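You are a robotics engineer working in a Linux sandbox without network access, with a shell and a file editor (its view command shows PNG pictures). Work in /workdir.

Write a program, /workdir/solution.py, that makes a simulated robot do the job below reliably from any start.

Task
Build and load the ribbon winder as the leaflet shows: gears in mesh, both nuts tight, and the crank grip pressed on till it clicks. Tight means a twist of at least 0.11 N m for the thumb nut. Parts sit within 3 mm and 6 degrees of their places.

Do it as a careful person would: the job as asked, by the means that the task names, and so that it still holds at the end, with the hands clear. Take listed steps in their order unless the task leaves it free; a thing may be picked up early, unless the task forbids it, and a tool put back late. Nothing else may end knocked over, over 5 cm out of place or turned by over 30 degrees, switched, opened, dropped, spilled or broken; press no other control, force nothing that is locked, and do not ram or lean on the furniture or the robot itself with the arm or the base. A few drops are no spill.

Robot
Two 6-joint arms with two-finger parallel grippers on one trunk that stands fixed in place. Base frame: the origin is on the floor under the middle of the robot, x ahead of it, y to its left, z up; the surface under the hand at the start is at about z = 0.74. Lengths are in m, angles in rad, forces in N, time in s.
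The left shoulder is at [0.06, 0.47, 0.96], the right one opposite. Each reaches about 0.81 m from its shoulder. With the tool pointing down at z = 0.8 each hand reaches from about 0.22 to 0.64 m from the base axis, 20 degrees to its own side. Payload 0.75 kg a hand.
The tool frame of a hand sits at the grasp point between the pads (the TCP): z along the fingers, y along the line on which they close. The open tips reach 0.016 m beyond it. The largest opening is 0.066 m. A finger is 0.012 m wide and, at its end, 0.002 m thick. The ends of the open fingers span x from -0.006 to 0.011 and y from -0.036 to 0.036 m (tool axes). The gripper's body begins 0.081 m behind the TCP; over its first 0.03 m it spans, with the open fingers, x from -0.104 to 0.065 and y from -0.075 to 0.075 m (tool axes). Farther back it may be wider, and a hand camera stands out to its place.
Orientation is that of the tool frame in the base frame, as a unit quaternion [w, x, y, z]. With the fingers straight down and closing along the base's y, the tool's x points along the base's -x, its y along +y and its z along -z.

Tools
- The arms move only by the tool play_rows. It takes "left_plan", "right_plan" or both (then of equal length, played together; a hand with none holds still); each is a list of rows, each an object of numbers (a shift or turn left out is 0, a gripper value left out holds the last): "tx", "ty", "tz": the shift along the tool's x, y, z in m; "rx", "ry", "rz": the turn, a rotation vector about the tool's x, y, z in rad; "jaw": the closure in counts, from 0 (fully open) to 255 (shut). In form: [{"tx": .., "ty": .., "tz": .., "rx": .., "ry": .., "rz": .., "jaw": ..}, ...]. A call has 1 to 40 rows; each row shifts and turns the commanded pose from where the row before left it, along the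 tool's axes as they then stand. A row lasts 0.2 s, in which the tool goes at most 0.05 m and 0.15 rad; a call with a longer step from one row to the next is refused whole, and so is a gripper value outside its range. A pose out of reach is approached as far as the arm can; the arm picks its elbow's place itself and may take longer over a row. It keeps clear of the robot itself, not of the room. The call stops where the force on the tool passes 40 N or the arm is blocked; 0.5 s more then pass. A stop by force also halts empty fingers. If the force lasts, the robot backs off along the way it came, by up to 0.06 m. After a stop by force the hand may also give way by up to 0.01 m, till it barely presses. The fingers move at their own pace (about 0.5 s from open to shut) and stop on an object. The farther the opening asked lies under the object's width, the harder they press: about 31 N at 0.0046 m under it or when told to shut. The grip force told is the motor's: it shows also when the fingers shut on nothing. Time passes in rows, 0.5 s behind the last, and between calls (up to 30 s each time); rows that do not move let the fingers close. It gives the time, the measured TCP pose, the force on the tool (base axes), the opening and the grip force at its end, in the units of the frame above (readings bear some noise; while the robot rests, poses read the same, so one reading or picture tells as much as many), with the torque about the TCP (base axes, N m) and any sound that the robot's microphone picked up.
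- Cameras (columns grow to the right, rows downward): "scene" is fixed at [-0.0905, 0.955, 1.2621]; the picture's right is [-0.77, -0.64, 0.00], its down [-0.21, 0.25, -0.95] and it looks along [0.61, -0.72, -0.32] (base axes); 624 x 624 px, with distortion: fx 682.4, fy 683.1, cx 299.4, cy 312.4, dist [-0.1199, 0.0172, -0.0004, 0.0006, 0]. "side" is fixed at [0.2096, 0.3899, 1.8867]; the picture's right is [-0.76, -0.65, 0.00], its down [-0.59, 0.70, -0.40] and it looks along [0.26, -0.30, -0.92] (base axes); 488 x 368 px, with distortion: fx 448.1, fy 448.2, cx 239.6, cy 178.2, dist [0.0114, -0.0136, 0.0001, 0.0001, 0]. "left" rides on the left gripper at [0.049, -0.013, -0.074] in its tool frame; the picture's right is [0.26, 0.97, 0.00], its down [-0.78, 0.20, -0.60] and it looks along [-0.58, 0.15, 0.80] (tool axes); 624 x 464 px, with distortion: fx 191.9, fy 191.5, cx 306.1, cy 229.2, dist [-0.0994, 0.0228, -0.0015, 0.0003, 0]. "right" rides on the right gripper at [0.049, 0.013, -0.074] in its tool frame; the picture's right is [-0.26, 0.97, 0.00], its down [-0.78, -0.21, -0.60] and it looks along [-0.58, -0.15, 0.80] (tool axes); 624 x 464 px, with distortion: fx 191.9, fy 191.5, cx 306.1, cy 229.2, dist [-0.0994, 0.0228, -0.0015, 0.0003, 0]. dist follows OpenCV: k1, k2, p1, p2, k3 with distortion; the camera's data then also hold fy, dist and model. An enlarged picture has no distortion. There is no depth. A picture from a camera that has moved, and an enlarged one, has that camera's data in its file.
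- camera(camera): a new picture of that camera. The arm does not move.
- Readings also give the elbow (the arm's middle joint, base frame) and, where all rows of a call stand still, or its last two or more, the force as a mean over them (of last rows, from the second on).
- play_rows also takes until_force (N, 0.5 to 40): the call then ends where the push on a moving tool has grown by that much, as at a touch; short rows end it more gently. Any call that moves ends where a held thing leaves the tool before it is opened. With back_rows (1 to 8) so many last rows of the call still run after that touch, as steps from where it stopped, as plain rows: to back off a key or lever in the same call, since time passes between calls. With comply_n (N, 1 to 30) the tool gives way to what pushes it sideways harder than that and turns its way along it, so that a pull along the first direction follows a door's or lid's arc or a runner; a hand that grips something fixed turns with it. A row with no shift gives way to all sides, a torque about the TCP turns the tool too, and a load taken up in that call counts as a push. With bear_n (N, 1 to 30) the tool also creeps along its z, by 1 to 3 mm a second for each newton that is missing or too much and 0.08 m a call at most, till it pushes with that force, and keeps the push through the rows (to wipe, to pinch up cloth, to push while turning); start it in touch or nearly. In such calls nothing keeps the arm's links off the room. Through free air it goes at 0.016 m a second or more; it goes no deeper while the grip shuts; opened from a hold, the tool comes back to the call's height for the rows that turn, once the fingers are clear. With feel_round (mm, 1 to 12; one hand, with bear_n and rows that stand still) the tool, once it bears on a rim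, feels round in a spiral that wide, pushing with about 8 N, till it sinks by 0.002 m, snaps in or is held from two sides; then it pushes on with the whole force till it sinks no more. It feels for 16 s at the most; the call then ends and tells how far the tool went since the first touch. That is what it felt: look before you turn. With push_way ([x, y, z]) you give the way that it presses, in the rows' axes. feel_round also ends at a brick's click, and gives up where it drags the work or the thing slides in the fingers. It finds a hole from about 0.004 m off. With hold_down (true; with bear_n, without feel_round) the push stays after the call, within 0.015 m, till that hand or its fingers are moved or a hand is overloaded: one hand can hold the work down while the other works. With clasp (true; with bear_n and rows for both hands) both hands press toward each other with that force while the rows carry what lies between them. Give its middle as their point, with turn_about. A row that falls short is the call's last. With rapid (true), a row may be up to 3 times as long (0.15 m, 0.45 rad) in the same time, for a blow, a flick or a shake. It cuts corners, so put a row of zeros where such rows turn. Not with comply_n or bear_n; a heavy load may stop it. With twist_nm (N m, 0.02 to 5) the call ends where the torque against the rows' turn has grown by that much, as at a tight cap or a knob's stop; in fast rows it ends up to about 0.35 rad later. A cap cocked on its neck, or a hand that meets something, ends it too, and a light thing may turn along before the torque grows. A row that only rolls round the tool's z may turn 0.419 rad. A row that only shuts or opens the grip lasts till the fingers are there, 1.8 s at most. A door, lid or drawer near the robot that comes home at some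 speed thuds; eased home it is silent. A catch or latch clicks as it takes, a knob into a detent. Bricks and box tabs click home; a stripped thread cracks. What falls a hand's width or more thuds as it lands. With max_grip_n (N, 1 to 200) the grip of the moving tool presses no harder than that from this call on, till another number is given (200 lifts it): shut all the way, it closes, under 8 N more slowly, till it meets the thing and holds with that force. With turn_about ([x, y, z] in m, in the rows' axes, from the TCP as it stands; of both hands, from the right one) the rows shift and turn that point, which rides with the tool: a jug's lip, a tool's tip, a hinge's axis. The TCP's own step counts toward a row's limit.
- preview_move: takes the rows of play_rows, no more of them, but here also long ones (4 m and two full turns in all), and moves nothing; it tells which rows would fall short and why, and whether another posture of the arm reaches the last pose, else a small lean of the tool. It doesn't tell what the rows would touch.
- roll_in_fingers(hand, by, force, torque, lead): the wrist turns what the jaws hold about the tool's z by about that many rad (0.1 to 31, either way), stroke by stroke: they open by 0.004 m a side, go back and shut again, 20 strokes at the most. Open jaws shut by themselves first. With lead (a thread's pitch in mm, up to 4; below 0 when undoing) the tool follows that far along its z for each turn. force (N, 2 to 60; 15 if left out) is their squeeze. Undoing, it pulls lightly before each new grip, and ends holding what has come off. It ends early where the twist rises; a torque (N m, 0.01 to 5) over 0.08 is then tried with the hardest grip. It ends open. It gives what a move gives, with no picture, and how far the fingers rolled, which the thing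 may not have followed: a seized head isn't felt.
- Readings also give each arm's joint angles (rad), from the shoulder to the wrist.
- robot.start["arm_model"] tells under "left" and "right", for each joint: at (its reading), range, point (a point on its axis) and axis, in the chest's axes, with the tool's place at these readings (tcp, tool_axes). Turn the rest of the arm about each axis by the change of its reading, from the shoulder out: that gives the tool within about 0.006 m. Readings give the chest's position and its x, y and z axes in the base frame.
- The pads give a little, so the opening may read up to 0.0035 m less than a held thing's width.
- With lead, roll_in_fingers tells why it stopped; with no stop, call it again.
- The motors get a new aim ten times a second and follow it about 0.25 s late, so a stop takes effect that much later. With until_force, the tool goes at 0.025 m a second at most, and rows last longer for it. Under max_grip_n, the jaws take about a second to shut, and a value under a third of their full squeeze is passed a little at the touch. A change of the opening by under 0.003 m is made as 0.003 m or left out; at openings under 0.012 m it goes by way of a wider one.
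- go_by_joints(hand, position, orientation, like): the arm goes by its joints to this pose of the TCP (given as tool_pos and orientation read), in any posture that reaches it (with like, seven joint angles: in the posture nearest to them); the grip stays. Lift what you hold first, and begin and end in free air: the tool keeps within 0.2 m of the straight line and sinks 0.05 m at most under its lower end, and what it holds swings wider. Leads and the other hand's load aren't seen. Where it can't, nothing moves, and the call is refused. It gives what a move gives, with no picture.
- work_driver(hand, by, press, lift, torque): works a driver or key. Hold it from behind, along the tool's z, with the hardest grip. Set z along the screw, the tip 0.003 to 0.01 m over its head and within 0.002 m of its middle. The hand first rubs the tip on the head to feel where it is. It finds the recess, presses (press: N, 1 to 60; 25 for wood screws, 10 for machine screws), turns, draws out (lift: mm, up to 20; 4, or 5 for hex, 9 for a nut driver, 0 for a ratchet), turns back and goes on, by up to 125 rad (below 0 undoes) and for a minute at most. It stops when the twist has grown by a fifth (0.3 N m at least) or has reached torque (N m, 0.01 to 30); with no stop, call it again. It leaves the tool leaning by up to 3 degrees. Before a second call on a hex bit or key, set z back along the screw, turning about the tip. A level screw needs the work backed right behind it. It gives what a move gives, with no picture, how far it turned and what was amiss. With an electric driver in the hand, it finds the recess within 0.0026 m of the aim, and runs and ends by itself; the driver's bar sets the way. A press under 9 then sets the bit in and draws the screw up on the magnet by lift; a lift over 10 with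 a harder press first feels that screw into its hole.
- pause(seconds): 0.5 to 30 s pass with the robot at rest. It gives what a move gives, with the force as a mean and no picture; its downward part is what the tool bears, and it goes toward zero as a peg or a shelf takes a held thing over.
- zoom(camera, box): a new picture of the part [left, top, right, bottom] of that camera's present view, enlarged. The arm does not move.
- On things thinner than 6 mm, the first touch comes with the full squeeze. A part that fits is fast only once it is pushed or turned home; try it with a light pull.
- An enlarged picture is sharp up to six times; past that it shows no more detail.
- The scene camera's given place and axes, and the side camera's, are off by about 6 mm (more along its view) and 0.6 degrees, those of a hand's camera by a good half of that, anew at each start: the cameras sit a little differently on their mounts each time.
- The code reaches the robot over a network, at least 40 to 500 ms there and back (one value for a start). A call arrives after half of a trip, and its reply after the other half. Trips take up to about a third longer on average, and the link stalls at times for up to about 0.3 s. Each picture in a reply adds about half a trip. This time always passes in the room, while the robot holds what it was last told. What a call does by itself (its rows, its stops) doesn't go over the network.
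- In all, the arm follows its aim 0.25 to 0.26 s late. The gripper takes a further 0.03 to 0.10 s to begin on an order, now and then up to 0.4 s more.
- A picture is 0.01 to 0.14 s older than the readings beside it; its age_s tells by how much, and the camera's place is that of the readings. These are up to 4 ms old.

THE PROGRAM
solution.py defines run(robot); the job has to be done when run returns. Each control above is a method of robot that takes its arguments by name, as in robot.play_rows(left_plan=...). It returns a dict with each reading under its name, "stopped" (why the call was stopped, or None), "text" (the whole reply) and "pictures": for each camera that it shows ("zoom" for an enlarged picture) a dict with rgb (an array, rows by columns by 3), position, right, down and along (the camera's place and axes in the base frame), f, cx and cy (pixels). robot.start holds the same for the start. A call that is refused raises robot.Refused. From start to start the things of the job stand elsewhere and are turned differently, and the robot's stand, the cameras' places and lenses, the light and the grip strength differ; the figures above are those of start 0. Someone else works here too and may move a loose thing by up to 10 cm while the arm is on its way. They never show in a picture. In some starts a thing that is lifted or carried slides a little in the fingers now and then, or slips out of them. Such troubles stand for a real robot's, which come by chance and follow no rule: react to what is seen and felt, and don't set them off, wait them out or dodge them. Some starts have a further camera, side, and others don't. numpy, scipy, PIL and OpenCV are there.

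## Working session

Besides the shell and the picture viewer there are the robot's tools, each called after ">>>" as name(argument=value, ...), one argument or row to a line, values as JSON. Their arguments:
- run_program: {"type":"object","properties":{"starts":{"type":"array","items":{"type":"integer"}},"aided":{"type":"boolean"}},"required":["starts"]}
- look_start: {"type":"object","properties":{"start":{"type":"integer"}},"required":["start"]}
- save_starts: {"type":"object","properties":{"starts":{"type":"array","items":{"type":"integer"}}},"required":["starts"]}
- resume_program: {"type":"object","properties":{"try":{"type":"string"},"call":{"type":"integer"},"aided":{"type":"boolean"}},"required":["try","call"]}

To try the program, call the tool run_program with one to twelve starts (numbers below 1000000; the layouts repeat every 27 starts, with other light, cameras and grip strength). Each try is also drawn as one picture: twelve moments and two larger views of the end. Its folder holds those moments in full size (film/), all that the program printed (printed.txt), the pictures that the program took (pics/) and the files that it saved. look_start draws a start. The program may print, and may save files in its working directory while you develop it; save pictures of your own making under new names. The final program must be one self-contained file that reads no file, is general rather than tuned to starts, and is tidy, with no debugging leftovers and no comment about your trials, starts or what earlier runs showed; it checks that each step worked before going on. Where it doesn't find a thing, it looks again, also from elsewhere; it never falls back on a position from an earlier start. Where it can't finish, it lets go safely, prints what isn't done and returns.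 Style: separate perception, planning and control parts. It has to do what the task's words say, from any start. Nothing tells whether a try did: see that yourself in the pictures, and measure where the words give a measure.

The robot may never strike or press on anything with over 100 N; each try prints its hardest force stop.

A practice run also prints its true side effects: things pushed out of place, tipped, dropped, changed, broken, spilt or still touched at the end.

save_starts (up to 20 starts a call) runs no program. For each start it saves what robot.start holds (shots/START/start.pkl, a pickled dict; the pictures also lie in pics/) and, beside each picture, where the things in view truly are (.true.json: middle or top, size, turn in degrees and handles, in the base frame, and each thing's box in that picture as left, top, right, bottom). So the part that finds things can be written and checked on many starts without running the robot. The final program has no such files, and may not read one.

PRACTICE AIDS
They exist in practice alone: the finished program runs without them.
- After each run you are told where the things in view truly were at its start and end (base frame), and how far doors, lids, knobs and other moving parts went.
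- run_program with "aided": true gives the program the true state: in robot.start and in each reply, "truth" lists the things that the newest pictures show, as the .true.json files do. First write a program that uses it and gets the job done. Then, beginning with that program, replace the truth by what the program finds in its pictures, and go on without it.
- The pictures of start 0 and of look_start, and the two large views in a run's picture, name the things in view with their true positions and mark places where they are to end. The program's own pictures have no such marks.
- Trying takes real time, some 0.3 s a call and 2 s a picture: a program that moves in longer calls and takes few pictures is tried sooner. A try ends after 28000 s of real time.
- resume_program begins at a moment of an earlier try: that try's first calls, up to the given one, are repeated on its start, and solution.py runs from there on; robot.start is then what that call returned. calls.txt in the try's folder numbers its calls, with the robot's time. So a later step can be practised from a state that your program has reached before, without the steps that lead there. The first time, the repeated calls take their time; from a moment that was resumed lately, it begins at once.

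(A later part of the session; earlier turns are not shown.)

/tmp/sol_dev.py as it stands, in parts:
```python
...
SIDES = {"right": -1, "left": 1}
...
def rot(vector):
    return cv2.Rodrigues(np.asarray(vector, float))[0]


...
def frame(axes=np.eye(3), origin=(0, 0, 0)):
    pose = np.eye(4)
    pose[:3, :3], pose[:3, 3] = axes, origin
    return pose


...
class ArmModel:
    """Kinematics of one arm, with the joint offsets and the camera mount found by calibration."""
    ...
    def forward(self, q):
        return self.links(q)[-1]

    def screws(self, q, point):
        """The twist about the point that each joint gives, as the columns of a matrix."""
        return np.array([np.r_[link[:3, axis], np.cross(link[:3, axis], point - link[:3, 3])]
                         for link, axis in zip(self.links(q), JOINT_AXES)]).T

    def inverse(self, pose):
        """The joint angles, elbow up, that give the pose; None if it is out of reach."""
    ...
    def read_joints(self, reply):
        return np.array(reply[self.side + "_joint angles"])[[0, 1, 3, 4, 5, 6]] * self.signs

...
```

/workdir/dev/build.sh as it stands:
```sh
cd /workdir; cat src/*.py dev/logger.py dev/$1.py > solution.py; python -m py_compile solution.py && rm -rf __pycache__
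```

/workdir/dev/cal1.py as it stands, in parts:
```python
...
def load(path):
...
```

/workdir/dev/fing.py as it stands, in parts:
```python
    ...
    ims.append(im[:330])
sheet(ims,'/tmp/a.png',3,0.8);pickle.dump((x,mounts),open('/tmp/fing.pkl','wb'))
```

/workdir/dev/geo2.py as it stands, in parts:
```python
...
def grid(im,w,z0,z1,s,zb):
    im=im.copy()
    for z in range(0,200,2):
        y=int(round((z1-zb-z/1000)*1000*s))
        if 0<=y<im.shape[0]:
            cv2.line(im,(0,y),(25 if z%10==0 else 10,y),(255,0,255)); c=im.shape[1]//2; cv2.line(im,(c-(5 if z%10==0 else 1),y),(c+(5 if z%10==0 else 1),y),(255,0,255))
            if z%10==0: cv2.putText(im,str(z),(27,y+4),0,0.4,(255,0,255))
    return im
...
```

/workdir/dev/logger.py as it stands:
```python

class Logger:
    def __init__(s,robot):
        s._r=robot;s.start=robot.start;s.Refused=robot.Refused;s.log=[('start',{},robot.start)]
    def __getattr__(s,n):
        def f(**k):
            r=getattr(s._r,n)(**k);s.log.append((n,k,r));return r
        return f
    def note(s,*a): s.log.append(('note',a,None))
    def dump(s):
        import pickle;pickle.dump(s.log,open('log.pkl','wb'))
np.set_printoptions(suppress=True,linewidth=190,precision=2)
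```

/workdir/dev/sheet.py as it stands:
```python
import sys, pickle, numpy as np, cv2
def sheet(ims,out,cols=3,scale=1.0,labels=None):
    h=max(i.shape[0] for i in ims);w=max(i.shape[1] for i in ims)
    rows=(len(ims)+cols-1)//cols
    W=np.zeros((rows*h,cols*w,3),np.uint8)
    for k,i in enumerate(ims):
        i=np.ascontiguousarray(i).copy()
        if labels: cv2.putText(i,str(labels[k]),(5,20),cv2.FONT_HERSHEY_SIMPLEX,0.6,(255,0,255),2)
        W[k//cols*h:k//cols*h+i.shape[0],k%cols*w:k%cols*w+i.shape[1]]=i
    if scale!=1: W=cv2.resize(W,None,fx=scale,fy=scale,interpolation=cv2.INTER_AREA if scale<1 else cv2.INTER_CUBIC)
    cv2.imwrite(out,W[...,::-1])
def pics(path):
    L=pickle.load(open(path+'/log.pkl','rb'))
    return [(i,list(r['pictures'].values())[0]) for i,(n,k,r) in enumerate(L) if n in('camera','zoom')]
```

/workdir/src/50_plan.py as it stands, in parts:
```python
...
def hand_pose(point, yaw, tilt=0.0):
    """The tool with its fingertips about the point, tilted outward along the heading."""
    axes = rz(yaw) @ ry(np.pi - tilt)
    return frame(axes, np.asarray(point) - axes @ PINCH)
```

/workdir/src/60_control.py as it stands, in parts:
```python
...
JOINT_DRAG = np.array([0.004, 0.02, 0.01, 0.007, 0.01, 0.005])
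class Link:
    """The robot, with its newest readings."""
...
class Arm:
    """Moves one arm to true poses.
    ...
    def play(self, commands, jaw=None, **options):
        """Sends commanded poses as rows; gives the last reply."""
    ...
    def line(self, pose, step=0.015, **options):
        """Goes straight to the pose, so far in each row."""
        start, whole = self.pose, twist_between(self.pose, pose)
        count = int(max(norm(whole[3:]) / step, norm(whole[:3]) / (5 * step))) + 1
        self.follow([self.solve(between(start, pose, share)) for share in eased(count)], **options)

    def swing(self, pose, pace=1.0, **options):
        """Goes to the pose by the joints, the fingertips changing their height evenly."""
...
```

View /workdir/runs/008_start1/film.png

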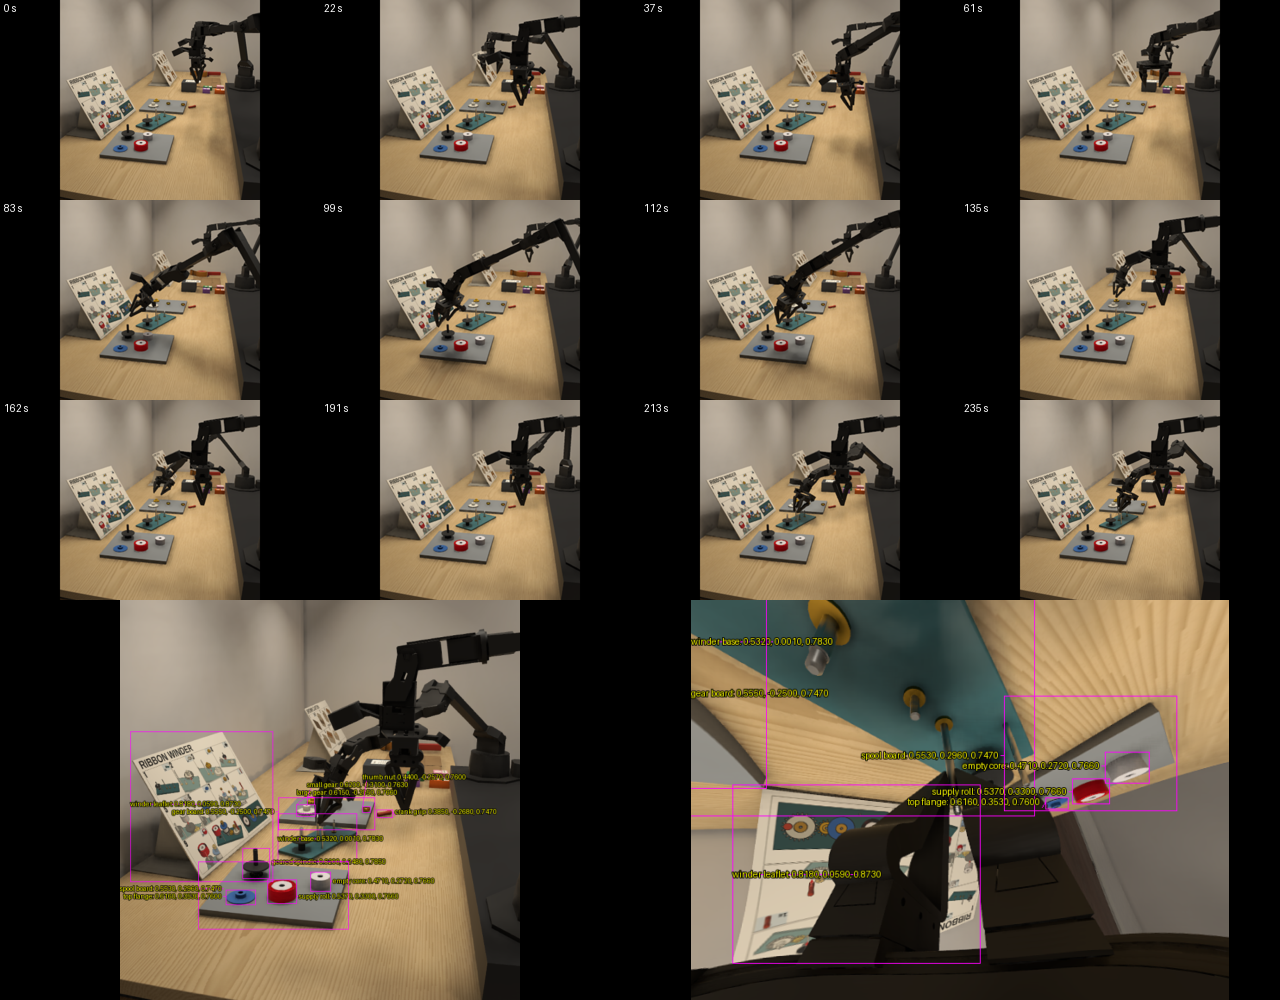

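```bash
cd /workdir; cat > dev/cmds.py <<'E'
from load import *
def commands(path,h):
    L=pickle.load(open(path+'/log.pkl','rb'));m=ArmModel(h,L[0][2]);C=m.forward(np.array(L[0][2]['arm_model'][h]['at'])[[0,1,3,4,5,6]]*m.signs);out=[]
    for n,a,r in L:
        if n=='play_rows' and h+'_plan' in a:
            Q=[m.inverse(C)]
            for w in a[h+'_plan']:
                C=C@frame(rot([w.get(k,0) for k in('rx','ry','rz')]),[w.get(k,0) for k in('tx','ty','tz')]);Q.append(m.inverse(C))
            if r['stopped']: break
            out.append((np.array(Q),m.read_joints(r),r))
    return m,out
E
cat > dev/t.py <<'E'
from cmds import *
np.set_printoptions(precision=0)
m,o=commands('runs/008_start4','right');q0=o[0][1]
for Q,q,r in o[9:42]:
    print(len(Q)-1,'q',q*100,'moved',(q-q0)*1000,'push-read',(Q[-2]-q)*1000,'rest-read',(Q[-1]-q)*1000);q0=q
E
python dev/t.py
```

```text
6 q [ 46.  73. 125.   2.  73.  -2.] moved [-349.  557. -641. -115. -511. -787.] push-read [ 3. -4.  7. 30. -9. -6.] rest-read [ -2. -19.  -1.  23.  -3.  -9.]
12 q [  25.   79.  136.  106.   73. -167.] moved [ -213.    61.   108.  1042.    -2. -1643.] push-read [-2.  1.  9. 24. -0. -3.] rest-read [  3. -14.  -2.  18.   6.   1.]
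6 q [  26.   80.  137.  106.   74. -166.] moved [ 6.  4.  6. -5.  9.  7.] push-read [ 4.  1.  5. 14. 11.  2.] rest-read [  1. -14.  -7.  21.   5.  -1.]
4 q [  26.   80.  136.  106.   74. -166.] moved [ 0.  0. -9.  3. -2.  4.] push-read [  5. -28. -11.  25.   0.  -9.] rest-read [  1. -14.   1.  20.   5.  -6.]
4 q [  26.   80.  136.  106.   73. -166.] moved [ 0.  0.  3.  2. -2. -7.] push-read [  6. -28.  10.  24.   2.  -4.] rest-read [  1. -14.   1.  19.   7.  -0.]
4 q [  26.   80.  137.  106.   74. -166.] moved [ 1.  0.  6. -7.  4.  8.] push-read [  5. -28.   5.  21.   8.  -5.] rest-read [  0. -14.  -5.  26.   3.  -8.]
8 q [  26.   72.  135.   96.   79. -152.] moved [  0. -75. -16. -98.  57. 131.] push-read [  1. -45. -11.  21.  11.  -2.] rest-read [  1. -30.  -1.  24.   6.  -4.]
12 q [ 37.  38. 169.   3.  64.  -3.] moved [ 112. -343.  342. -928. -157. 1498.] push-read [  3. -35.   3.  16.  -3.  -4.] rest-read [ -2. -13.  -6.  19.   2.  -6.]
6 q [ 37.  48. 173.   1.  51.  -0.] moved [  -3.  100.   38.  -23. -131.   21.] push-read [ -4.   6.   4.  30.  -7. -21.] rest-read [  1. -16.  -5.  34.  -3. -22.]
4 q [ 37.  48. 174.   2.  50.  -2.] moved [  3.  -2.   4.   9.  -5. -11.] push-read [  2. -36.   2.  36.  -7. -22.] rest-read [ -2. -16.  -7.  33.  -2. -20.]
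12 q [  12.   59.  179.  132.   66. -202.] moved [ -255.   114.    57.  1305.   164. -2009.] push-read [-1.  3. 12. 19. 10. -4.] rest-read [  3. -18.   3.  14.   6.  -1.]
6 q [  12.   58.  181.  131.   67. -201.] moved [  5.  -7.  16. -14.   2.  11.] push-read [  3. -34.   4.  15.  16.  -2.] rest-read [ -0. -12.  -5.  19.  10.  -4.]
4 q [  12.   59.  180.  130.   67. -201.] moved [-3.  1. -9. -3.  5.  7.] push-read [ -1.   8.  -9.  26.  14. -14.] rest-read [  1. -11.  -0.  23.   8. -12.]
4 q [  12.   59.  180.  131.   67. -202.] moved [ 0.  2.  2.  8.  2. -9.] push-read [ 4.  8.  7. 21. 13. -9.] rest-read [  2. -11.  -1.  17.   7.  -5.]
8 q [  12.   48.  179.  117.   72. -183.] moved [   0. -110.   -9. -144.   45.  187.] push-read [  2. -34. -12.  14.  12.  -3.] rest-read [  2. -14.  -4.  18.   5.  -7.]
11 q [ 56.  34. 178.   1.  60.  -1.] moved [  448.  -134.   -14. -1158.  -119.  1819.] push-read [  2. -38.   5.  30.  -7. -20.] rest-read [ -0. -18.  -3.  34.  -1. -24.]
6 q [ 56.  44. 181.   3.  46.  -4.] moved [  -5.   96.   35.   20. -139.  -25.] push-read [  0.  -2.  13.  30. -14. -15.] rest-read [  2. -23.   5.  26.  -7. -12.]
4 q [ 56.  44. 182.   3.  45.  -3.] moved [  2.   0.   7.  -2. -11.   5.] push-read [  4. -43.  12.  22.  -9.  -9.] rest-read [  3. -25.   3.  24.  -1. -10.]
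12 q [  30.   55.  188.  138.   66. -210.] moved [ -260.   112.    65.  1349.   206. -2075.] push-read [-0.  3.  8. 15. 16. -4.] rest-read [  1. -17.  -1.  12.   9.  -2.]
4 q [  30.   56.  188.  136.   66. -210.] moved [  0.   7.   0. -12.   9.   4.] push-read [ -0.   2. -13.  12.  19.   3.] rest-read [  1. -18.  -4.  15.   9.   0.]
4 q [  30.   55.  188.  137.   67. -210.] moved [ 0. -6. -4.  5.  2. -2.] push-read [  3. -32. -11.  14.  18.   6.] rest-read [  2. -12.  -1.  12.   8.   3.]
4 q [  30.   56.  188.  136.   67. -210.] moved [ 0.  6.  0. -5.  1.  7.] push-read [  3.   3. -12.  14.  17.   3.] rest-read [  2. -15.  -2.  16.   8.  -1.]
8 q [  30.   44.  187.  121.   71. -190.] moved [   0. -116.  -10. -154.   42.  201.] push-read [  1. -36. -13.   9.  15.   2.] rest-read [  1. -18.  -3.  11.   6.  -1.]
10 q [  41.  116.   70.   82.   91. -130.] moved [  106.   712. -1166.  -394.   199.   593.] push-read [ 5. -6.  2. 23.  1. -8.] rest-read [  4. -24.  12.  25.  -9. -12.]
4 q [  41.  116.   72.   82.   89. -131.] moved [  0.   0.  12.   3. -17.  -5.] push-read [  6. -49.  20.  31. -11. -16.] rest-read [  5. -31.  10.  29.  -2. -12.]
6 q [  41.  116.   72.   83.   90. -132.] moved [  2.   0.   0.   7.  10. -11.] push-read [  4. -57.  21.  30.  -3.  -8.] rest-read [  3. -35.  11.  25. -10.  -3.]
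4 q [  41.  115.   73.   83.   89. -131.] moved [ -2.  -3.  11.  -1. -15.   6.] push-read [  3. -58.  12.  21.  -3.  -4.] rest-read [  4. -35.   1.  26.   2.  -7.]
4 q [  41.  114.   72.   83.   90. -132.] moved [ 2. -7. -4.  7.  8. -6.] push-read [  4. -54.  -6.  24.   0.  -4.] rest-read [  2. -31.   5.  21.  -4.  -2.]
8 q [  41.  106.   72.   78.   96. -124.] moved [  0. -86.  -3. -48.  61.  75.] push-read [  1. -52.  -9.  22.   3.  -3.] rest-read [  1. -28.   3.  25.  -1.  -4.]
10 q [84. 93. 94.  3. 49. -3.] moved [ 428. -129.  216. -757. -469. 1212.] push-read [  3. -59.   8.  20.  -4.  -0.] rest-read [  1. -35.  -4.  22.  -0.  -2.]
1 q [84. 93. 94.  3. 49. -3.] moved [ 0.  0. -2.  5.  3.  0.] push-read [  1. -35.  -2.  17.  -3.  -2.] rest-read [  1. -35.  -2.  17.  -3.  -2.]
11 q [ 84. 102.  93.   2.  38.  -2.] moved [   0.   93.   -3.  -12. -106.   10.] push-read [  4. -12.  -5.  20. -11.  -2.] rest-read [  2. -35.   6.  24.  -7.  -4.]
4 q [ 84. 102.  95.   2.  37.  -2.] moved [  0.  -2.  17.   3. -16.   2.] push-read [ -0. -57.   2.  25.  -2. -10.] rest-read [  2. -34.  -4.  22.   3.  -8.]
```

```bash
cd /workdir; cat > dev/t.py <<'E'
from cmds import *
np.set_printoptions(precision=3)
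for p in ('runs/008_start4','runs/008_start1','runs/007_start2','runs/007_start3'):
  for h in SIDES:
    m,o=commands(p,h);E=[];Tq=[]
    for Q,q,r in o:
        if Q[-1] is None: continue
        F=r.get(h+'_mean force',r[h+'_wrist_force']);F=r[h+'_wrist_force']
        S=m.screws(q,np.array(r[h+'_tool_pos']));Tq.append(S.T@np.r_[r[h+'_ft_torque'],F]);E.append(Q[-1]-q)
    E=np.array(E);Tq=np.array(Tq)
    fit=[np.polyfit(E[:,j],Tq[:,j],1) for j in range(6)]
    print(p[-7:],h,'k',np.array([-f[0] for f in fit]).round(1),'zero',np.array([-f[1]/f[0] for f in fit]),'corr',np.array([np.corrcoef(E[:,j],Tq[:,j])[0,1] for j in range(6)]).round(2))
E
python dev/t.py
cat > dev/e7.py <<'E'
def run(robot):
    robot=Logger(robot)
    try:
        link=Link(robot);arms={h:Arm(link,h) for h in SIDES}
        arms['left'].swing(hand_pose([0.3,0.45,1.0],0));a=arms['right']
        T=hand_pose([.34,-.06,.85],1.0);a.swing(T);C=a.command.copy();q=a.model.inverse(C)
        for j in range(6):
            d=JOINT_DRAG[j];robot.note('joint',j)
            for s in [.5,1,1.5,2,2.5,3,2.5,2,1.5,1,.5,0,-.5,-1,-1.5,-1,-.5,0]:
                a.play([a.model.forward(q+np.eye(6)[j]*s*d)]*2)
        robot.note('still')
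        for i in range(6): a.play([C]*2)
    finally: robot.dump()
E
sh dev/build.sh e7
```

```text
_start4 right k [  0.3  10.4  27.   -0.8 -15.9   0.3] zero [-0.133  0.024  0.01   0.122 -0.001 -0.02 ] corr [-0.   -0.29 -0.12  0.04  0.12 -0.06]
_start4 left k [37.5 19.1 75.7  4.9 45.1  1.8] zero [-0.003 -0.001  0.     0.015 -0.002 -0.007] corr [-0.4  -0.22 -0.26 -0.24 -0.41 -0.29]
_start1 right k [11.7 82.6 96.8  0.7  7.5  0.5] zero [-0.003 -0.009 -0.003 -0.01  -0.037  0.003] corr [-0.11 -0.66 -0.41 -0.07 -0.07 -0.15]
_start1 left k [-7.  11.8 77.3  4.3  4.   1.5] zero [-0.003  0.021  0.004  0.014  0.005 -0.008] corr [ 0.08 -0.12 -0.38 -0.28 -0.05 -0.3 ]
_start2 right k [  -4.6  -32.9  166.9    2.1 -121.9    0.1] zero [-0.027 -0.016 -0.003  0.006  0.003 -0.106] corr [ 0.07  0.82 -0.9  -0.16  0.46 -0.02]
_start2 left k [  5.4 -18.9 206.8  -4.5 -62.6  -0. ] zero [-0.017 -0.022  0.002  0.006  0.005 -0.584] corr [-0.09  0.66 -0.89  0.28  0.21  0.  ]
_start3 right k [  1.3 -32.8 218.9  -3.9 -90.4   0.8] zero [ 0.012 -0.019 -0.003 -0.008  0.006  0.007] corr [-0.01  0.77 -0.94  0.27  0.42 -0.12]
_start3 left k [-25.  -29.2 203.5   1.4 -21.8  -2.2] zero [-0.004 -0.011 -0.004  0.029  0.018 -0.009] corr [ 0.53  0.76 -0.91 -0.08  0.07  0.41]
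```

>>> run_program(
  starts=[1,4],
  aided=true,
)

```text
start 1: the program ran to its end; ended at 131 s after 116 calls; force stops 0; side effects: none; picture: runs/009_start1/film.png
truly, at the start (base frame, m): winder base middle [0.545, 0.011, 0.783], turned -114.0 degrees; large gear middle [0.615, -0.205, 0.766], turned -90.0 degrees; small gear middle [0.62, -0.31, 0.763], turned -90.0 degrees; geared spindle middle [0.62, 0.248, 0.785], turned -88.0 degrees; empty core middle [0.532, 0.243, 0.766], turned -96.0 degrees; top flange middle [0.616, 0.353, 0.76], turned -88.0 degrees; supply roll middle [0.537, 0.33, 0.766], turned -104.0 degrees; thumb nut middle [0.44, -0.257, 0.76], turned -3.0 degrees; thumb nut middle [0.532, -0.26, 0.76], turned -123.0 degrees; crank grip middle [0.385, -0.268, 0.747], turned -176.0 degrees; gear board middle [0.555, -0.25, 0.747], turned -90.0 degrees; spool board middle [0.553, 0.296, 0.747], turned -88.0 degrees
truly, at the end (base frame, m): winder base middle [0.545, 0.011, 0.783], turned -114.0 degrees; large gear middle [0.615, -0.205, 0.766], turned -90.0 degrees; small gear middle [0.62, -0.31, 0.763], turned -90.0 degrees; geared spindle middle [0.62, 0.248, 0.785], turned -88.0 degrees; empty core middle [0.532, 0.243, 0.766], turned -96.0 degrees; top flange middle [0.616, 0.353, 0.76], turned -88.0 degrees; supply roll middle [0.537, 0.33, 0.766], turned -104.0 degrees; thumb nut middle [0.44, -0.257, 0.76], turned -3.0 degrees; thumb nut middle [0.532, -0.26, 0.76], turned -123.0 degrees; crank grip middle [0.385, -0.268, 0.747], turned -176.0 degrees; gear board middle [0.555, -0.25, 0.747], turned -90.0 degrees; spool board middle [0.553, 0.296, 0.747], turned -88.0 degrees

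start 4: the program ran to its end; ended at 143 s after 116 calls; force stops 0; side effects: none; picture: runs/009_start4/film.png
truly, at the start (base frame, m): winder base middle [0.527, 0.068, 0.783], turned 170.0 degrees; large gear middle [0.611, -0.187, 0.766], turned -90.0 degrees; small gear middle [0.556, -0.274, 0.763], turned 94.0 degrees; geared spindle middle [0.568, 0.232, 0.785], turned 149.0 degrees; empty core middle [0.495, 0.24, 0.766], turned -90.0 degrees; top flange middle [0.62, 0.345, 0.76], turned -90.0 degrees; supply roll middle [0.54, 0.338, 0.766], turned 12.0 degrees; thumb nut middle [0.554, -0.12, 0.76], turned -55.0 degrees; thumb nut middle [0.492, -0.192, 0.76], turned 151.0 degrees; crank grip middle [0.637, -0.075, 0.747], turned 152.0 degrees; shipping label middle [0.415, -0.7, 0.815], turned -90.0 degrees; label feeder middle [0.441, -0.7, 0.777], turned -90.0 degrees; hair clip box middle [0.31, -0.655, 0.756], turned -90.0 degrees; satin petal box middle [0.21, -0.655, 0.755], turned -91.0 degrees; brown carton left wall middle [0.32, -0.89, 0.748], turned to 2.0 degrees (shut 90.0, open 0.0); brown carton left top flap middle [0.405, -0.89, 0.748], turned to 0.0 degrees (shut 90.0, open 0.0)
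truly, at the end (base frame, m): winder base middle [0.527, 0.068, 0.783], turned 170.0 degrees; large gear middle [0.611, -0.187, 0.766], turned -90.0 degrees; small gear middle [0.556, -0.274, 0.763], turned 94.0 degrees; geared spindle middle [0.568, 0.232, 0.785], turned 149.0 degrees; empty core middle [0.495, 0.24, 0.766], turned -90.0 degrees; top flange middle [0.62, 0.345, 0.76], turned -90.0 degrees; supply roll middle [0.54, 0.338, 0.766], turned 12.0 degrees; thumb nut middle [0.554, -0.12, 0.76], turned -55.0 degrees; thumb nut middle [0.492, -0.192, 0.76], turned 151.0 degrees; crank grip middle [0.637, -0.075, 0.747], turned 152.0 degrees; gear board middle [0.551, -0.232, 0.747], turned -90.0 degrees; spool board middle [0.555, 0.29, 0.747], turned -90.0 degrees
truly, parts that move: brown carton left wall turns from 90 (shut) to 0 (open) degrees: 2 at the start, 2 to 2 on the way, 2 at the end; brown carton left top flap turns from 90 (shut) to 0 (open) degrees: 0 at the start, 0 to 0 on the way, 0 at the end
```

```bash
cd /workdir; cat > dev/t.py <<'E'
from cmds import *
np.set_printoptions(precision=0,linewidth=220)
for st in (1,4):
    m,o=commands('runs/009_start%d'%st,'right');qc=o[0][0][-1];q0=o[0][1];print('start',st,qc*100,(qc-q0)*1000)
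    for j in range(6):
        b=o[1+18*j:19+18*j]
        print(j,'cmd ',np.array([Q[-1][j]-qc[j] for Q,q,r in b])*1000);print('  read',np.array([q[j]-qc[j] for Q,q,r in b])*1000,'others ptp',np.ptp([q for Q,q,r in b],axis=0)*1000)
        print('  tau ',np.array([(m.screws(q,np.array(r['right_tool_pos'])).T@np.r_[r['right_ft_torque'],r['right_mean force'] if 'right_mean force' in r else r['right_wrist_force']])[j] for Q,q,r in b])*100)
    print(np.array([q-qc for Q,q,r in o[-6:]])*1000)
E
python dev/t.py
```

```text
start 1 [ 97.  61. 133.   0. 121.  -3.] [ -0. -10.   4.   1.  -7.   3.]
0 cmd  [ 2.  4.  6.  8. 10. 12. 10.  8.  6.  4.  2.  0. -2. -4. -6. -4. -2.  0.]
  read [ 0.  0.  2.  5.  5.  9. 11. 11.  7.  7.  5.  5.  4.  0. -5. -7. -3.  0.] others ptp [18.  3.  5.  7.  7.  7.]
  tau  [ 30.   6.  19.  19. -12.  14. -18.  30.   8.   5.   1.  33. -18.  23.  62.  29.  -9. -29.]
1 cmd  [ 10.  20.  30.  40.  50.  60.  50.  40.  30.  20.  10.  -0. -10. -20. -30. -20. -10.  -0.]
  read [ 7.  7. 17. 26. 40. 50. 50. 50. 50. 50. 42. 35. 22. 12.  3.  3.  1.  1.] others ptp [ 2. 49.  4.  2.  7.  8.]
  tau  [-95. -82. -20. -30.  56.  30.  -6. -52. -43. 124.  79. 155.  30.  21.  89. -56. -38. -48.]
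2 cmd  [  5.  10.  15.  20.  25.  30.  25.  20.  15.  10.   5.   0.  -5. -10. -15. -10.  -5.   0.]
  read [  6.   8.   8.  13.  18.  22.  22.  17.  17.  17.  11.  10.   1.  -8. -10. -10.  -6.  -1.] others ptp [ 2.  2. 32.  5. 10.  3.]
  tau  [  90. -182.   12. -163.   83. -192.  112.  205.  115.  147.  177.  138.  143.  196.   12.  -31. -196. -153.]
3 cmd  [  4.   7.  11.  14.  18.  21.  18.  14.  11.   7.   4.  -0.  -4.  -7. -11.  -7.  -4.  -0.]
  read [  1.   1.   6.   6.  11.  18.  18.  18.   6.   6.   6.  -4.  -3.  -3. -13. -13. -13.  -1.] others ptp [ 2.  2.  2. 31.  7. 10.]
  tau  [  1. -13.  -2. -18. -25. -11.  -2.   1.  16.  15.  15.  -2. -15.   9.  22. -20.  -0.  12.]
4 cmd  [  5.  10.  15.  20.  25.  30.  25.  20.  15.  10.   5.  -0.  -5. -10. -15. -10.  -5.  -0.]
  read [  0.  10.  10.  19.  19.  31.  31.  17.  17.  17.   7.   7.  -5.  -5. -14. -14.  -2.  -2.] others ptp [ 0.  0.  7.  2. 45.  0.]
  tau  [-99.  80.  33.  71. -17. 101.  42.  -9. -14.  53. -62.  25. -75.  23. -48. -77.   8. -86.]
5 cmd  [ 3.  5.  8. 10. 13. 15. 13. 10.  8.  5.  3.  0. -2. -5. -7. -5. -2.  0.]
  read [-0. -0.  7.  7.  7. 12. 12. 12. 12.  9.  7.  7. -0. -2. -2. -2. -2. -2.] others ptp [ 2.  0.  2.  2.  2. 14.]
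  tau  [ 2. -3.  0. -1. -1. -4. -2. -1.  0.  3.  1.  3.  2.  1.  1.  1. -1. -1.]
[[-2.  3. -1. -1. -2. -2.]
 [-2.  3. -1. -1. -2. -2.]
 [-2.  3. -1. -1. -2. -2.]
 [-2.  3. -1. -1. -2. -2.]
 [-2.  3. -1. -1. -2. -2.]
 [-2.  3. -1. -1. -2. -2.]]
start 4 [ 97.  60. 133.   0. 121.  -3.] [  1. -30.   0.  20.   1.  -9.]
0 cmd  [ 2.  4.  6.  8. 10. 12. 10.  8.  6.  4.  2. -0. -2. -4. -6. -4. -2. -0.]
  read [-0.  2.  6.  9. 11. 13. 13. 13. 11.  9.  6.  4. -0. -1. -1. -1. -3. -1.] others ptp [16.  2.  5.  4.  3.  7.]
  tau  [ 10. -19. -48.  26. -21.  13.  22.   4.  14.  55.  -8. -28.  37.  -9. -11.  10. -27. -43.]
1 cmd  [ 10.  20.  30.  40.  50.  60.  50.  40.  30.  20.  10.   0. -10. -20. -30. -20. -10.   0.]
  read [28. 30. 38. 50. 59. 71. 71. 71. 71. 71. 66. 52. 44. 35. 28. 26. 26. 26.] others ptp [ 1. 45.  7.  6.  8.  4.]
  tau  [ 27. -43. -27. -14.  46.  71. 105. 153. 131.  58. 108.  48.  82.  80. 150. -10. -77.  22.]
2 cmd  [  5.  10.  15.  20.  25.  30.  25.  20.  15.  10.   5.  -0.  -5. -10. -15. -10.  -5.  -0.]
  read [  5.  12.  14.  21.  30.  35.  35.  30.  28.  17.  17.   9.   5.  -4. -12.  -9.  -5.   3.] others ptp [ 0.  0. 47.  2. 12.  0.]
  tau  [-231. -234. -131.  -87.  -13. -150.  271.  236.  128.  225.  132.  246.  139.  311.  279.  -80. -223. -225.]
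3 cmd  [  3.   7.  10.  14.  17.  21.  17.  14.  10.   7.   3.   0.  -3.  -7. -10.  -7.  -3.   0.]
  read [-18. -13. -13.  -8.  -8.  -1.  -1.  -4.  -8.  -8. -11. -17. -20. -24. -25. -25. -27. -20.] others ptp [ 2.  2.  6. 26.  1.  2.]
  tau  [ -9.  -7. -13.  -7. -12. -35. -13.  -0.  -1.  18.  -2.  10. -20. -15.  -7.  -5.  -2. -11.]
4 cmd  [  5.  10.  15.  20.  25.  30.  25.  20.  15.  10.   5.  -0.  -5. -10. -15. -10.  -5.  -0.]
  read [ -3.   3.   9.  18.  23.  23.  23.  23.  23.  15.   1.   1.  -1. -13. -13. -13. -11. -10.] others ptp [ 0.  0.  4.  2. 36.  0.]
  tau  [-27. -13. -47.  64.  91. -15.  44.   5.  84.  14. -65.  20.  34. -72.  58. -50.  17.  25.]
5 cmd  [ 2.  5.  7. 10. 12. 15. 12. 10.  7.  5.  2. -0. -3. -5. -8. -5. -3. -0.]
  read [ 9.  9. 16. 16. 16. 16. 16. 16. 16. 16. 16. 14. 14. 14.  4.  4.  4.  2.] others ptp [ 2.  0.  4.  6.  5. 14.]
  tau  [ 2. -4. -1. -1. -1.  1. -2. -2. -2.  0.  1.  4.  4.  2. -3.  0. -5.  0.]
[[ -0.  24.   3. -18.  -1.   2.]
 [ -0.  24.   3. -17.  -1.   2.]
 [ -0.  24.   3. -17.  -1.   2.]
 [ -0.  24.   3. -17.  -1.   2.]
 [ -0.  24.   3. -17.  -1.   2.]
 [ -0.  24.   3. -17.  -1.   2.]]
```

```bash
cd /workdir; cat > dev/t.py <<'E'
from cmds import *
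import matplotlib; matplotlib.use('Agg'); import matplotlib.pyplot as plt
f,ax=plt.subplots(6,2,figsize=(16,11))
for k,st in enumerate((1,4)):
    m,o=commands('runs/009_start%d'%st,'right');qc=o[0][0][-1]
    for j in range(6):
        ax[j,k].plot([1000*(Q[-1][j]-qc[j]) for Q,q,r in o],'.-');ax[j,k].plot([1000*(q[j]-qc[j]) for Q,q,r in o],'.-');ax[j,k].grid()
plt.tight_layout();plt.savefig('/tmp/a.png')
E
python dev/t.py
```

```text
Traceback (most recent call last):
  File "/workdir/dev/t.py", line 2, in <module>
    import matplotlib; matplotlib.use('Agg'); import matplotlib.pyplot as plt
    ^^^^^^^^^^^^^^^^^
ModuleNotFoundError: No module named 'matplotlib'
```

View /tmp/a.png

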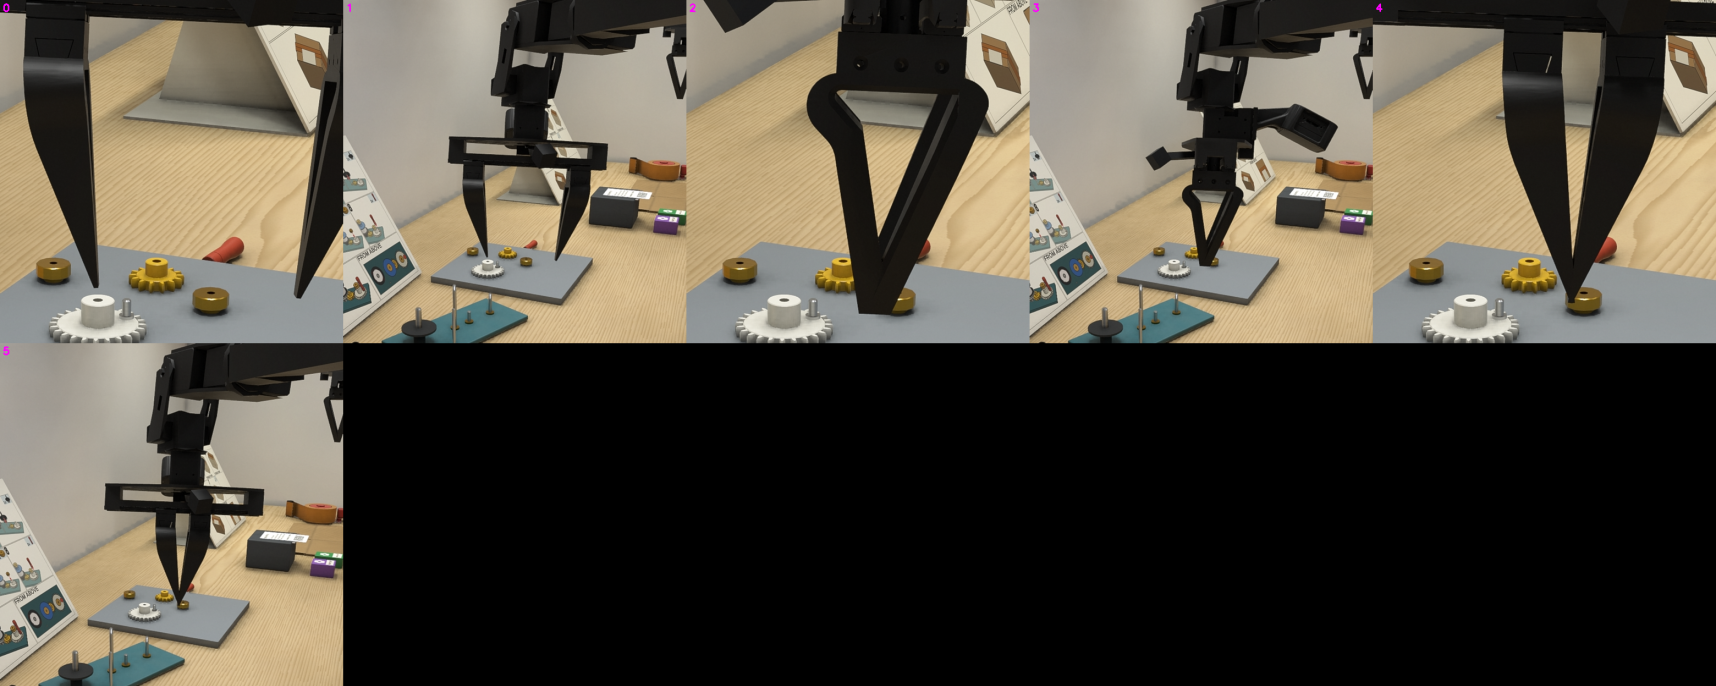

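```bash
cd /workdir; cat >> dev/load.py <<'E'
def plot(series,w=760,h=160):
    im=np.full((h,w,3),255,np.uint8);lo=min(np.min(s) for s in series)-1;hi=max(np.max(s) for s in series)+1
    for g in np.arange(np.ceil(lo/10)*10,hi,10): y=int((hi-g)/(hi-lo)*h);cv2.line(im,(0,y),(w,y),(220,220,220));cv2.putText(im,'%d'%g,(0,y),0,.35,(0,0,0))
    for s,c in zip(series,((0,0,255),(255,0,0),(0,160,0))):
        P=np.c_[np.linspace(20,w-5,len(s)),(hi-np.array(s))/(hi-lo)*h].astype(np.int32);cv2.polylines(im,[P],False,c,1,cv2.LINE_AA)
        for p in P: cv2.circle(im,tuple(p.tolist()),2,c,-1)
    return im
E
cat > dev/t.py <<'E'
from cmds import *
O=[commands('runs/009_start%d'%st,'right')[1] for st in (1,4)];ims=[]
for j in range(6):
    for o in O:
        qc=o[0][0][-1];ims.append(plot([[1000*(Q[-1][j]-qc[j]) for Q,q,r in o],[1000*(q[j]-qc[j]) for Q,q,r in o]]))
sheet(ims,'/tmp/a.png',2)
E
python dev/t.py
```

```text
(no output)
```

View /tmp/a.png

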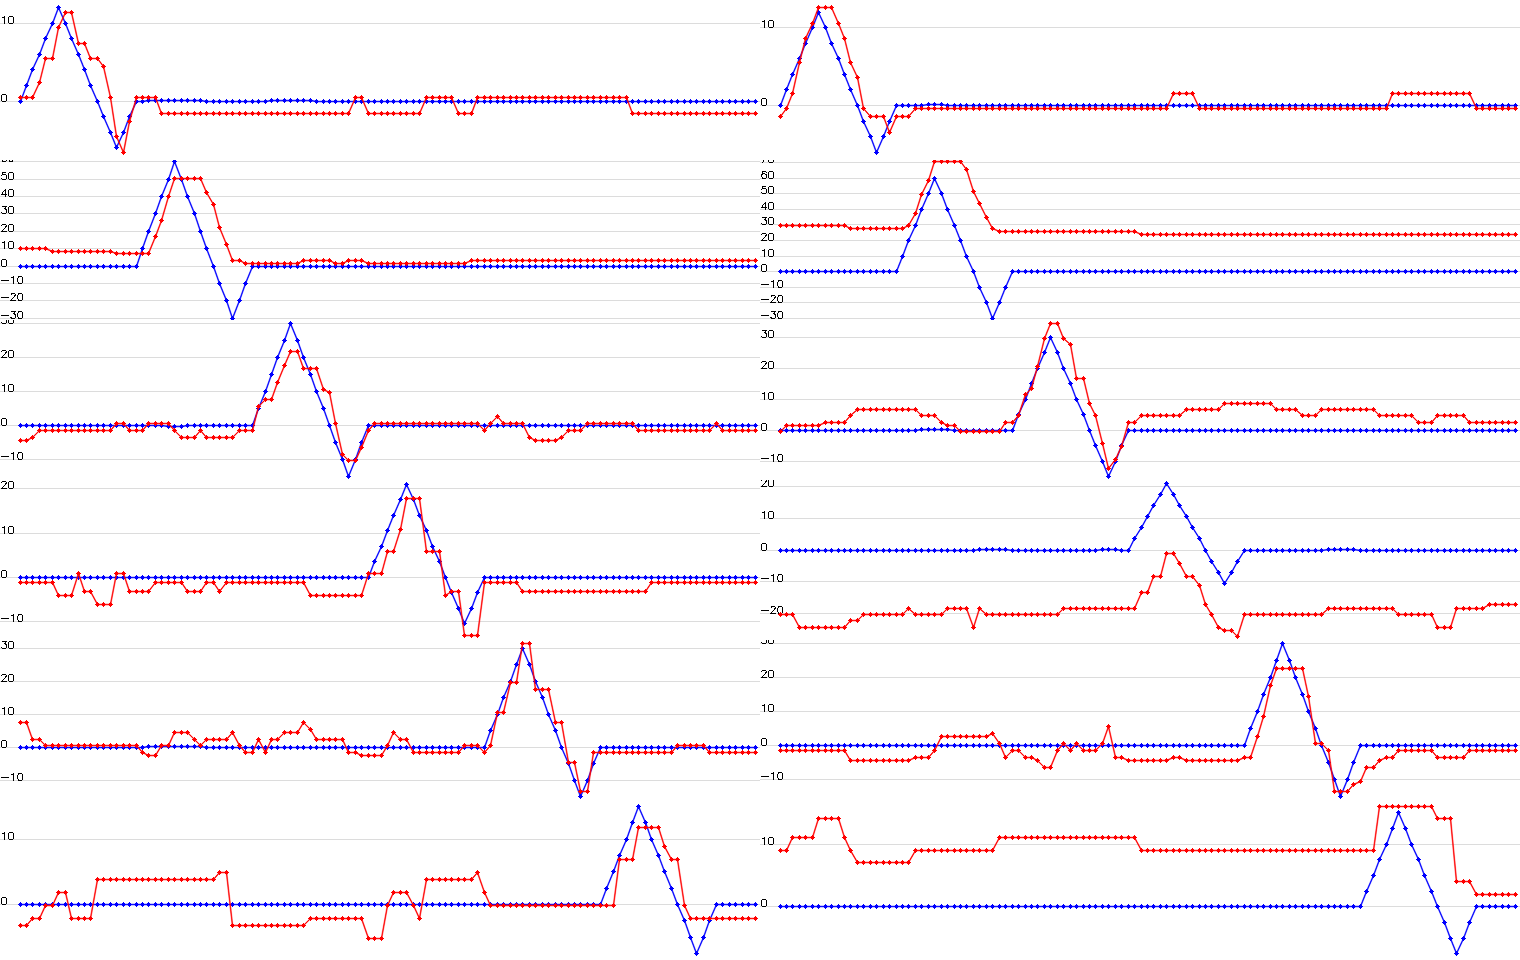

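```bash
cd /workdir; cat > dev/t.py <<'E'
from cmds import *
m,o=commands('runs/009_start1','right');qc=o[0][0][-1];C=m.forward(qc)
for Q,q,r in o[1:19]+o[73:85]+o[-4:]:
    print(((Q[-1]-qc)*1000).round(0),((q-qc)*1000).round(0),((r['right_tool_pos']-C[:3,3])*1000).round(1),((m.forward(q)[:3,3]-r['right_tool_pos'])*1000).round(1),r['right_orientation'],r['right_elbow'])
E
python dev/t.py
```

```text
[ 2.  0. -0. -0.  0. -0.] [ 0. 10. -4. -1.  7. -3.] [-0.9 -0.9 -3.2] [ 0.2 -0.  -0.6] [-0.005, -0.481, 0.877, -0.002] [0.1849, -0.2868, 1.1708]
[ 4.  0. -0. -0.  0. -0.] [ 0. 10. -3. -1.  2. -2.] [-0.7 -0.4 -4. ] [ 0.4  0.1 -0.1] [-0.003, -0.48, 0.877, -0.002] [0.1849, -0.2868, 1.1708]
[ 6.  0. -0. -0.  0. -0.] [ 2. 10. -1. -1.  2. -2.] [-1.4 -0.2 -4.3] [-0.  -0.1 -0.4] [-0.003, -0.481, 0.877, -0.002] [0.1849, -0.2868, 1.1708]
[ 8.  0. -0. -0.  0. -0.] [ 5. 10. -1. -1.  0. -0.] [-2.6  1.  -4.1] [ 0.1 -0.1 -0.6] [-0.003, -0.481, 0.877, -0.002] [0.1841, -0.2857, 1.1709]
[10.  0. -0. -0.  0. -0.] [ 5.  8. -1. -1.  0. -0.] [-2.7  1.  -4.2] [0.4 0.1 0.5] [-0.004, -0.481, 0.877, -0.001] [0.1841, -0.2857, 1.1709]
[12.  0. -0. -0.  0. -0.] [ 9.  8. -1. -4.  0.  2.] [-4.   1.8 -4.2] [0.5 0.1 0.5] [-0.003, -0.483, 0.875, -0.002] [0.1831, -0.2861, 1.171]
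[10.  0. -0. -0.  0. -0.] [11.  8. -1. -4.  0.  2.] [-4.   1.9 -4.1] [-0.4  0.5  0.4] [-0.003, -0.483, 0.875, -0.002] [0.1831, -0.2861, 1.171]
[ 8.  0. -0. -0.  0. -0.] [11.  8. -1. -4.  0. -2.] [-4.   1.9 -4. ] [-0.4  0.5  0.3] [-0.003, -0.484, 0.875, -0.002] [0.1831, -0.2861, 1.171]
[ 6.  0. -0. -0.  0. -0.] [ 7.  8. -1.  1.  0. -2.] [-3.3  1.5 -3.7] [-0.2  0.3  0. ] [-0.003, -0.483, 0.876, -0.001] [0.1841, -0.286, 1.1711]
[ 4.  0. -0. -0.  0. -0.] [ 7.  8. -1. -3.  0. -2.] [-2.9  1.3 -3.6] [ 0.   0.1 -0.1] [-0.003, -0.483, 0.876, -0.003] [0.1841, -0.286, 1.1711]
[ 2.  0. -0. -0.  0. -0.] [ 5.  8. -1. -3.  0. -2.] [-2.6  0.8 -3.8] [0.6 0.  0.1] [-0.003, -0.483, 0.876, -0.003] [0.1841, -0.286, 1.1711]
[ 0. -0.  0. -0. -0. -0.] [ 5.  8. -1. -6.  0.  4.] [-2.   0.2 -3.7] [0.4 0.3 0. ] [-0.002, -0.48, 0.877, -0.003] [0.1841, -0.286, 1.1711]
[-2. -0.  0.  0. -0.  0.] [ 4.  8. -1. -6.  0.  4.] [-1.  -0.3 -3.7] [-0.2  0.6  0. ] [-0.002, -0.48, 0.878, -0.003] [0.1839, -0.287, 1.1711]
[-4. -0.  0.  0. -0.  0.] [ 0.  8. -1. -6.  0.  4.] [ 0.  -1.2 -3.6] [ 0.5  0.3 -0.1] [-0.002, -0.478, 0.878, -0.003] [0.1849, -0.287, 1.171]
[-6. -0.  0.  0. -0.  0.] [-5.  7.  1.  1.  0.  4.] [ 1.8 -2.4 -3.5] [-0.6  0.4 -0.2] [-0.003, -0.475, 0.88, -0.001] [0.186, -0.2881, 1.1709]
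[-4. -0.  0.  0. -0.  0.] [-7.  7.  1.  1.  0.  4.] [ 1.9 -2.4 -3.4] [ 0.1 -0.1 -0.3] [-0.003, -0.475, 0.88, -0.001] [0.186, -0.2881, 1.1709]
[-2. -0.  0.  0. -0.  0.] [-3.  7. -1. -3.  0.  4.] [ 1.3 -1.9 -3.3] [0.  0.6 0.1] [-0.002, -0.476, 0.879, -0.002] [0.185, -0.288, 1.1708]
[ 0. -0.  0. -0. -0. -0.] [ 0.  7. -1. -3.  0.  4.] [ 0.2 -1.  -3.2] [-0.1  0.5  0. ] [-0.002, -0.478, 0.878, -0.002] [0.1849, -0.2868, 1.171]
[ 0.  0.  0.  0.  5. -0.] [ 0.  3.  1. -1.  0. -0.] [-0.4 -0.7 -1.5] [ 0.   0.2 -0.2] [-0.001, -0.479, 0.878, 0.0] [0.184, -0.2881, 1.172]
[ 0.  0.  0.  0. 10. -0.] [ 0.  3.  3. -1. 10. -0.] [-1.6 -2.5 -1.5] [-0.2 -0.1 -0.8] [-0.005, -0.479, 0.878, -0.003] [0.184, -0.2881, 1.172]
[ 0. -0.  0.  0. 15. -0.] [ 0.  3.  1. -1. 10. -0.] [-1.5 -2.4 -1.3] [ 0.   0.3 -0.4] [-0.005, -0.479, 0.878, -0.003] [0.184, -0.2881, 1.172]
[ 0.  0.  0.  0. 20. -0.] [ 0.  3.  1. -1. 19. -0.] [-2.5 -3.8 -1.4] [ 0.   0.2 -0.3] [-0.01, -0.479, 0.878, -0.006] [0.184, -0.2881, 1.172]
[ 0. -0.  0.  0. 25. -0.] [ 0.  3.  1. -1. 19. -0.] [-2.4 -3.8 -1.3] [-0.1  0.2 -0.4] [-0.01, -0.479, 0.878, -0.006] [0.184, -0.2881, 1.172]
[ 0.  0.  0.  0. 30. -0.] [ 0.  3.  1. -3. 31. -0.] [-3.3 -5.8 -1.2] [-0.2  0.  -0.4] [-0.014, -0.479, 0.878, -0.008] [0.184, -0.2881, 1.172]
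[ 0. -0.  0.  0. 25. -0.] [ 0.  3. -3. -3. 31. -0.] [-2.8 -4.9 -0.2] [-0.   0.1 -0.3] [-0.013, -0.479, 0.878, -0.007] [0.184, -0.2881, 1.172]
[ 0. -0.  0.  0. 20. -0.] [ 0.  3. -4. -3. 17. -0.] [-1.2 -2.8 -0. ] [ 0.1  0.6 -0.3] [-0.007, -0.479, 0.878, -0.004] [0.184, -0.2881, 1.172]
[ 0. -0.  0.  0. 15. -0.] [ 0.  3. -4. -3. 17. -0.] [-1.2 -2.8 -0.1] [ 0.1  0.6 -0.2] [-0.007, -0.479, 0.878, -0.004] [0.184, -0.2881, 1.172]
[ 0. -0.  0.  0. 10. -0.] [ 0.  3. -4. -3. 17. -0.] [-1.2 -2.8 -0.1] [ 0.1  0.6 -0.2] [-0.007, -0.479, 0.878, -0.004] [0.184, -0.2881, 1.172]
[ 0. -0.  0.  0.  5. -0.] [ 0.  3. -4. -3.  7. -0.] [ 0.1 -1.  -0.1] [-0.1  0.4 -0.2] [-0.002, -0.479, 0.878, -0.002] [0.184, -0.2881, 1.172]
[ 0. -0.  0.  0. -0.  0.] [ 0.  3. -3. -3.  7. -0.] [ 0.1 -1.1 -0.2] [-0.2  0.3 -0.4] [-0.002, -0.479, 0.878, -0.002] [0.184, -0.2881, 1.172]
[ 0.  0.  0.  0. -0.  0.] [-2.  3. -1. -1. -2. -2.] [ 0.6 -0.4 -1.1] [ 0.4  0.2 -0.1] [0.0, -0.479, 0.878, 0.0] [0.184, -0.2881, 1.172]
[ 0.  0.  0.  0. -0.  0.] [-2.  3. -1. -1. -2. -2.] [ 0.6 -0.4 -1. ] [ 0.4  0.2 -0.2] [0.0, -0.479, 0.878, 0.0] [0.184, -0.2881, 1.172]
[ 0.  0.  0.  0. -0.  0.] [-2.  3. -1. -1. -2. -2.] [ 0.7 -0.3 -1. ] [ 0.3  0.1 -0.2] [0.0, -0.479, 0.878, 0.0] [0.184, -0.2881, 1.172]
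[ 0.  0.  0.  0. -0.  0.] [-2.  3. -1. -1. -2. -2.] [ 0.7 -0.3 -1. ] [ 0.3  0.1 -0.2] [0.0, -0.479, 0.878, 0.0] [0.184, -0.2881, 1.172]
```

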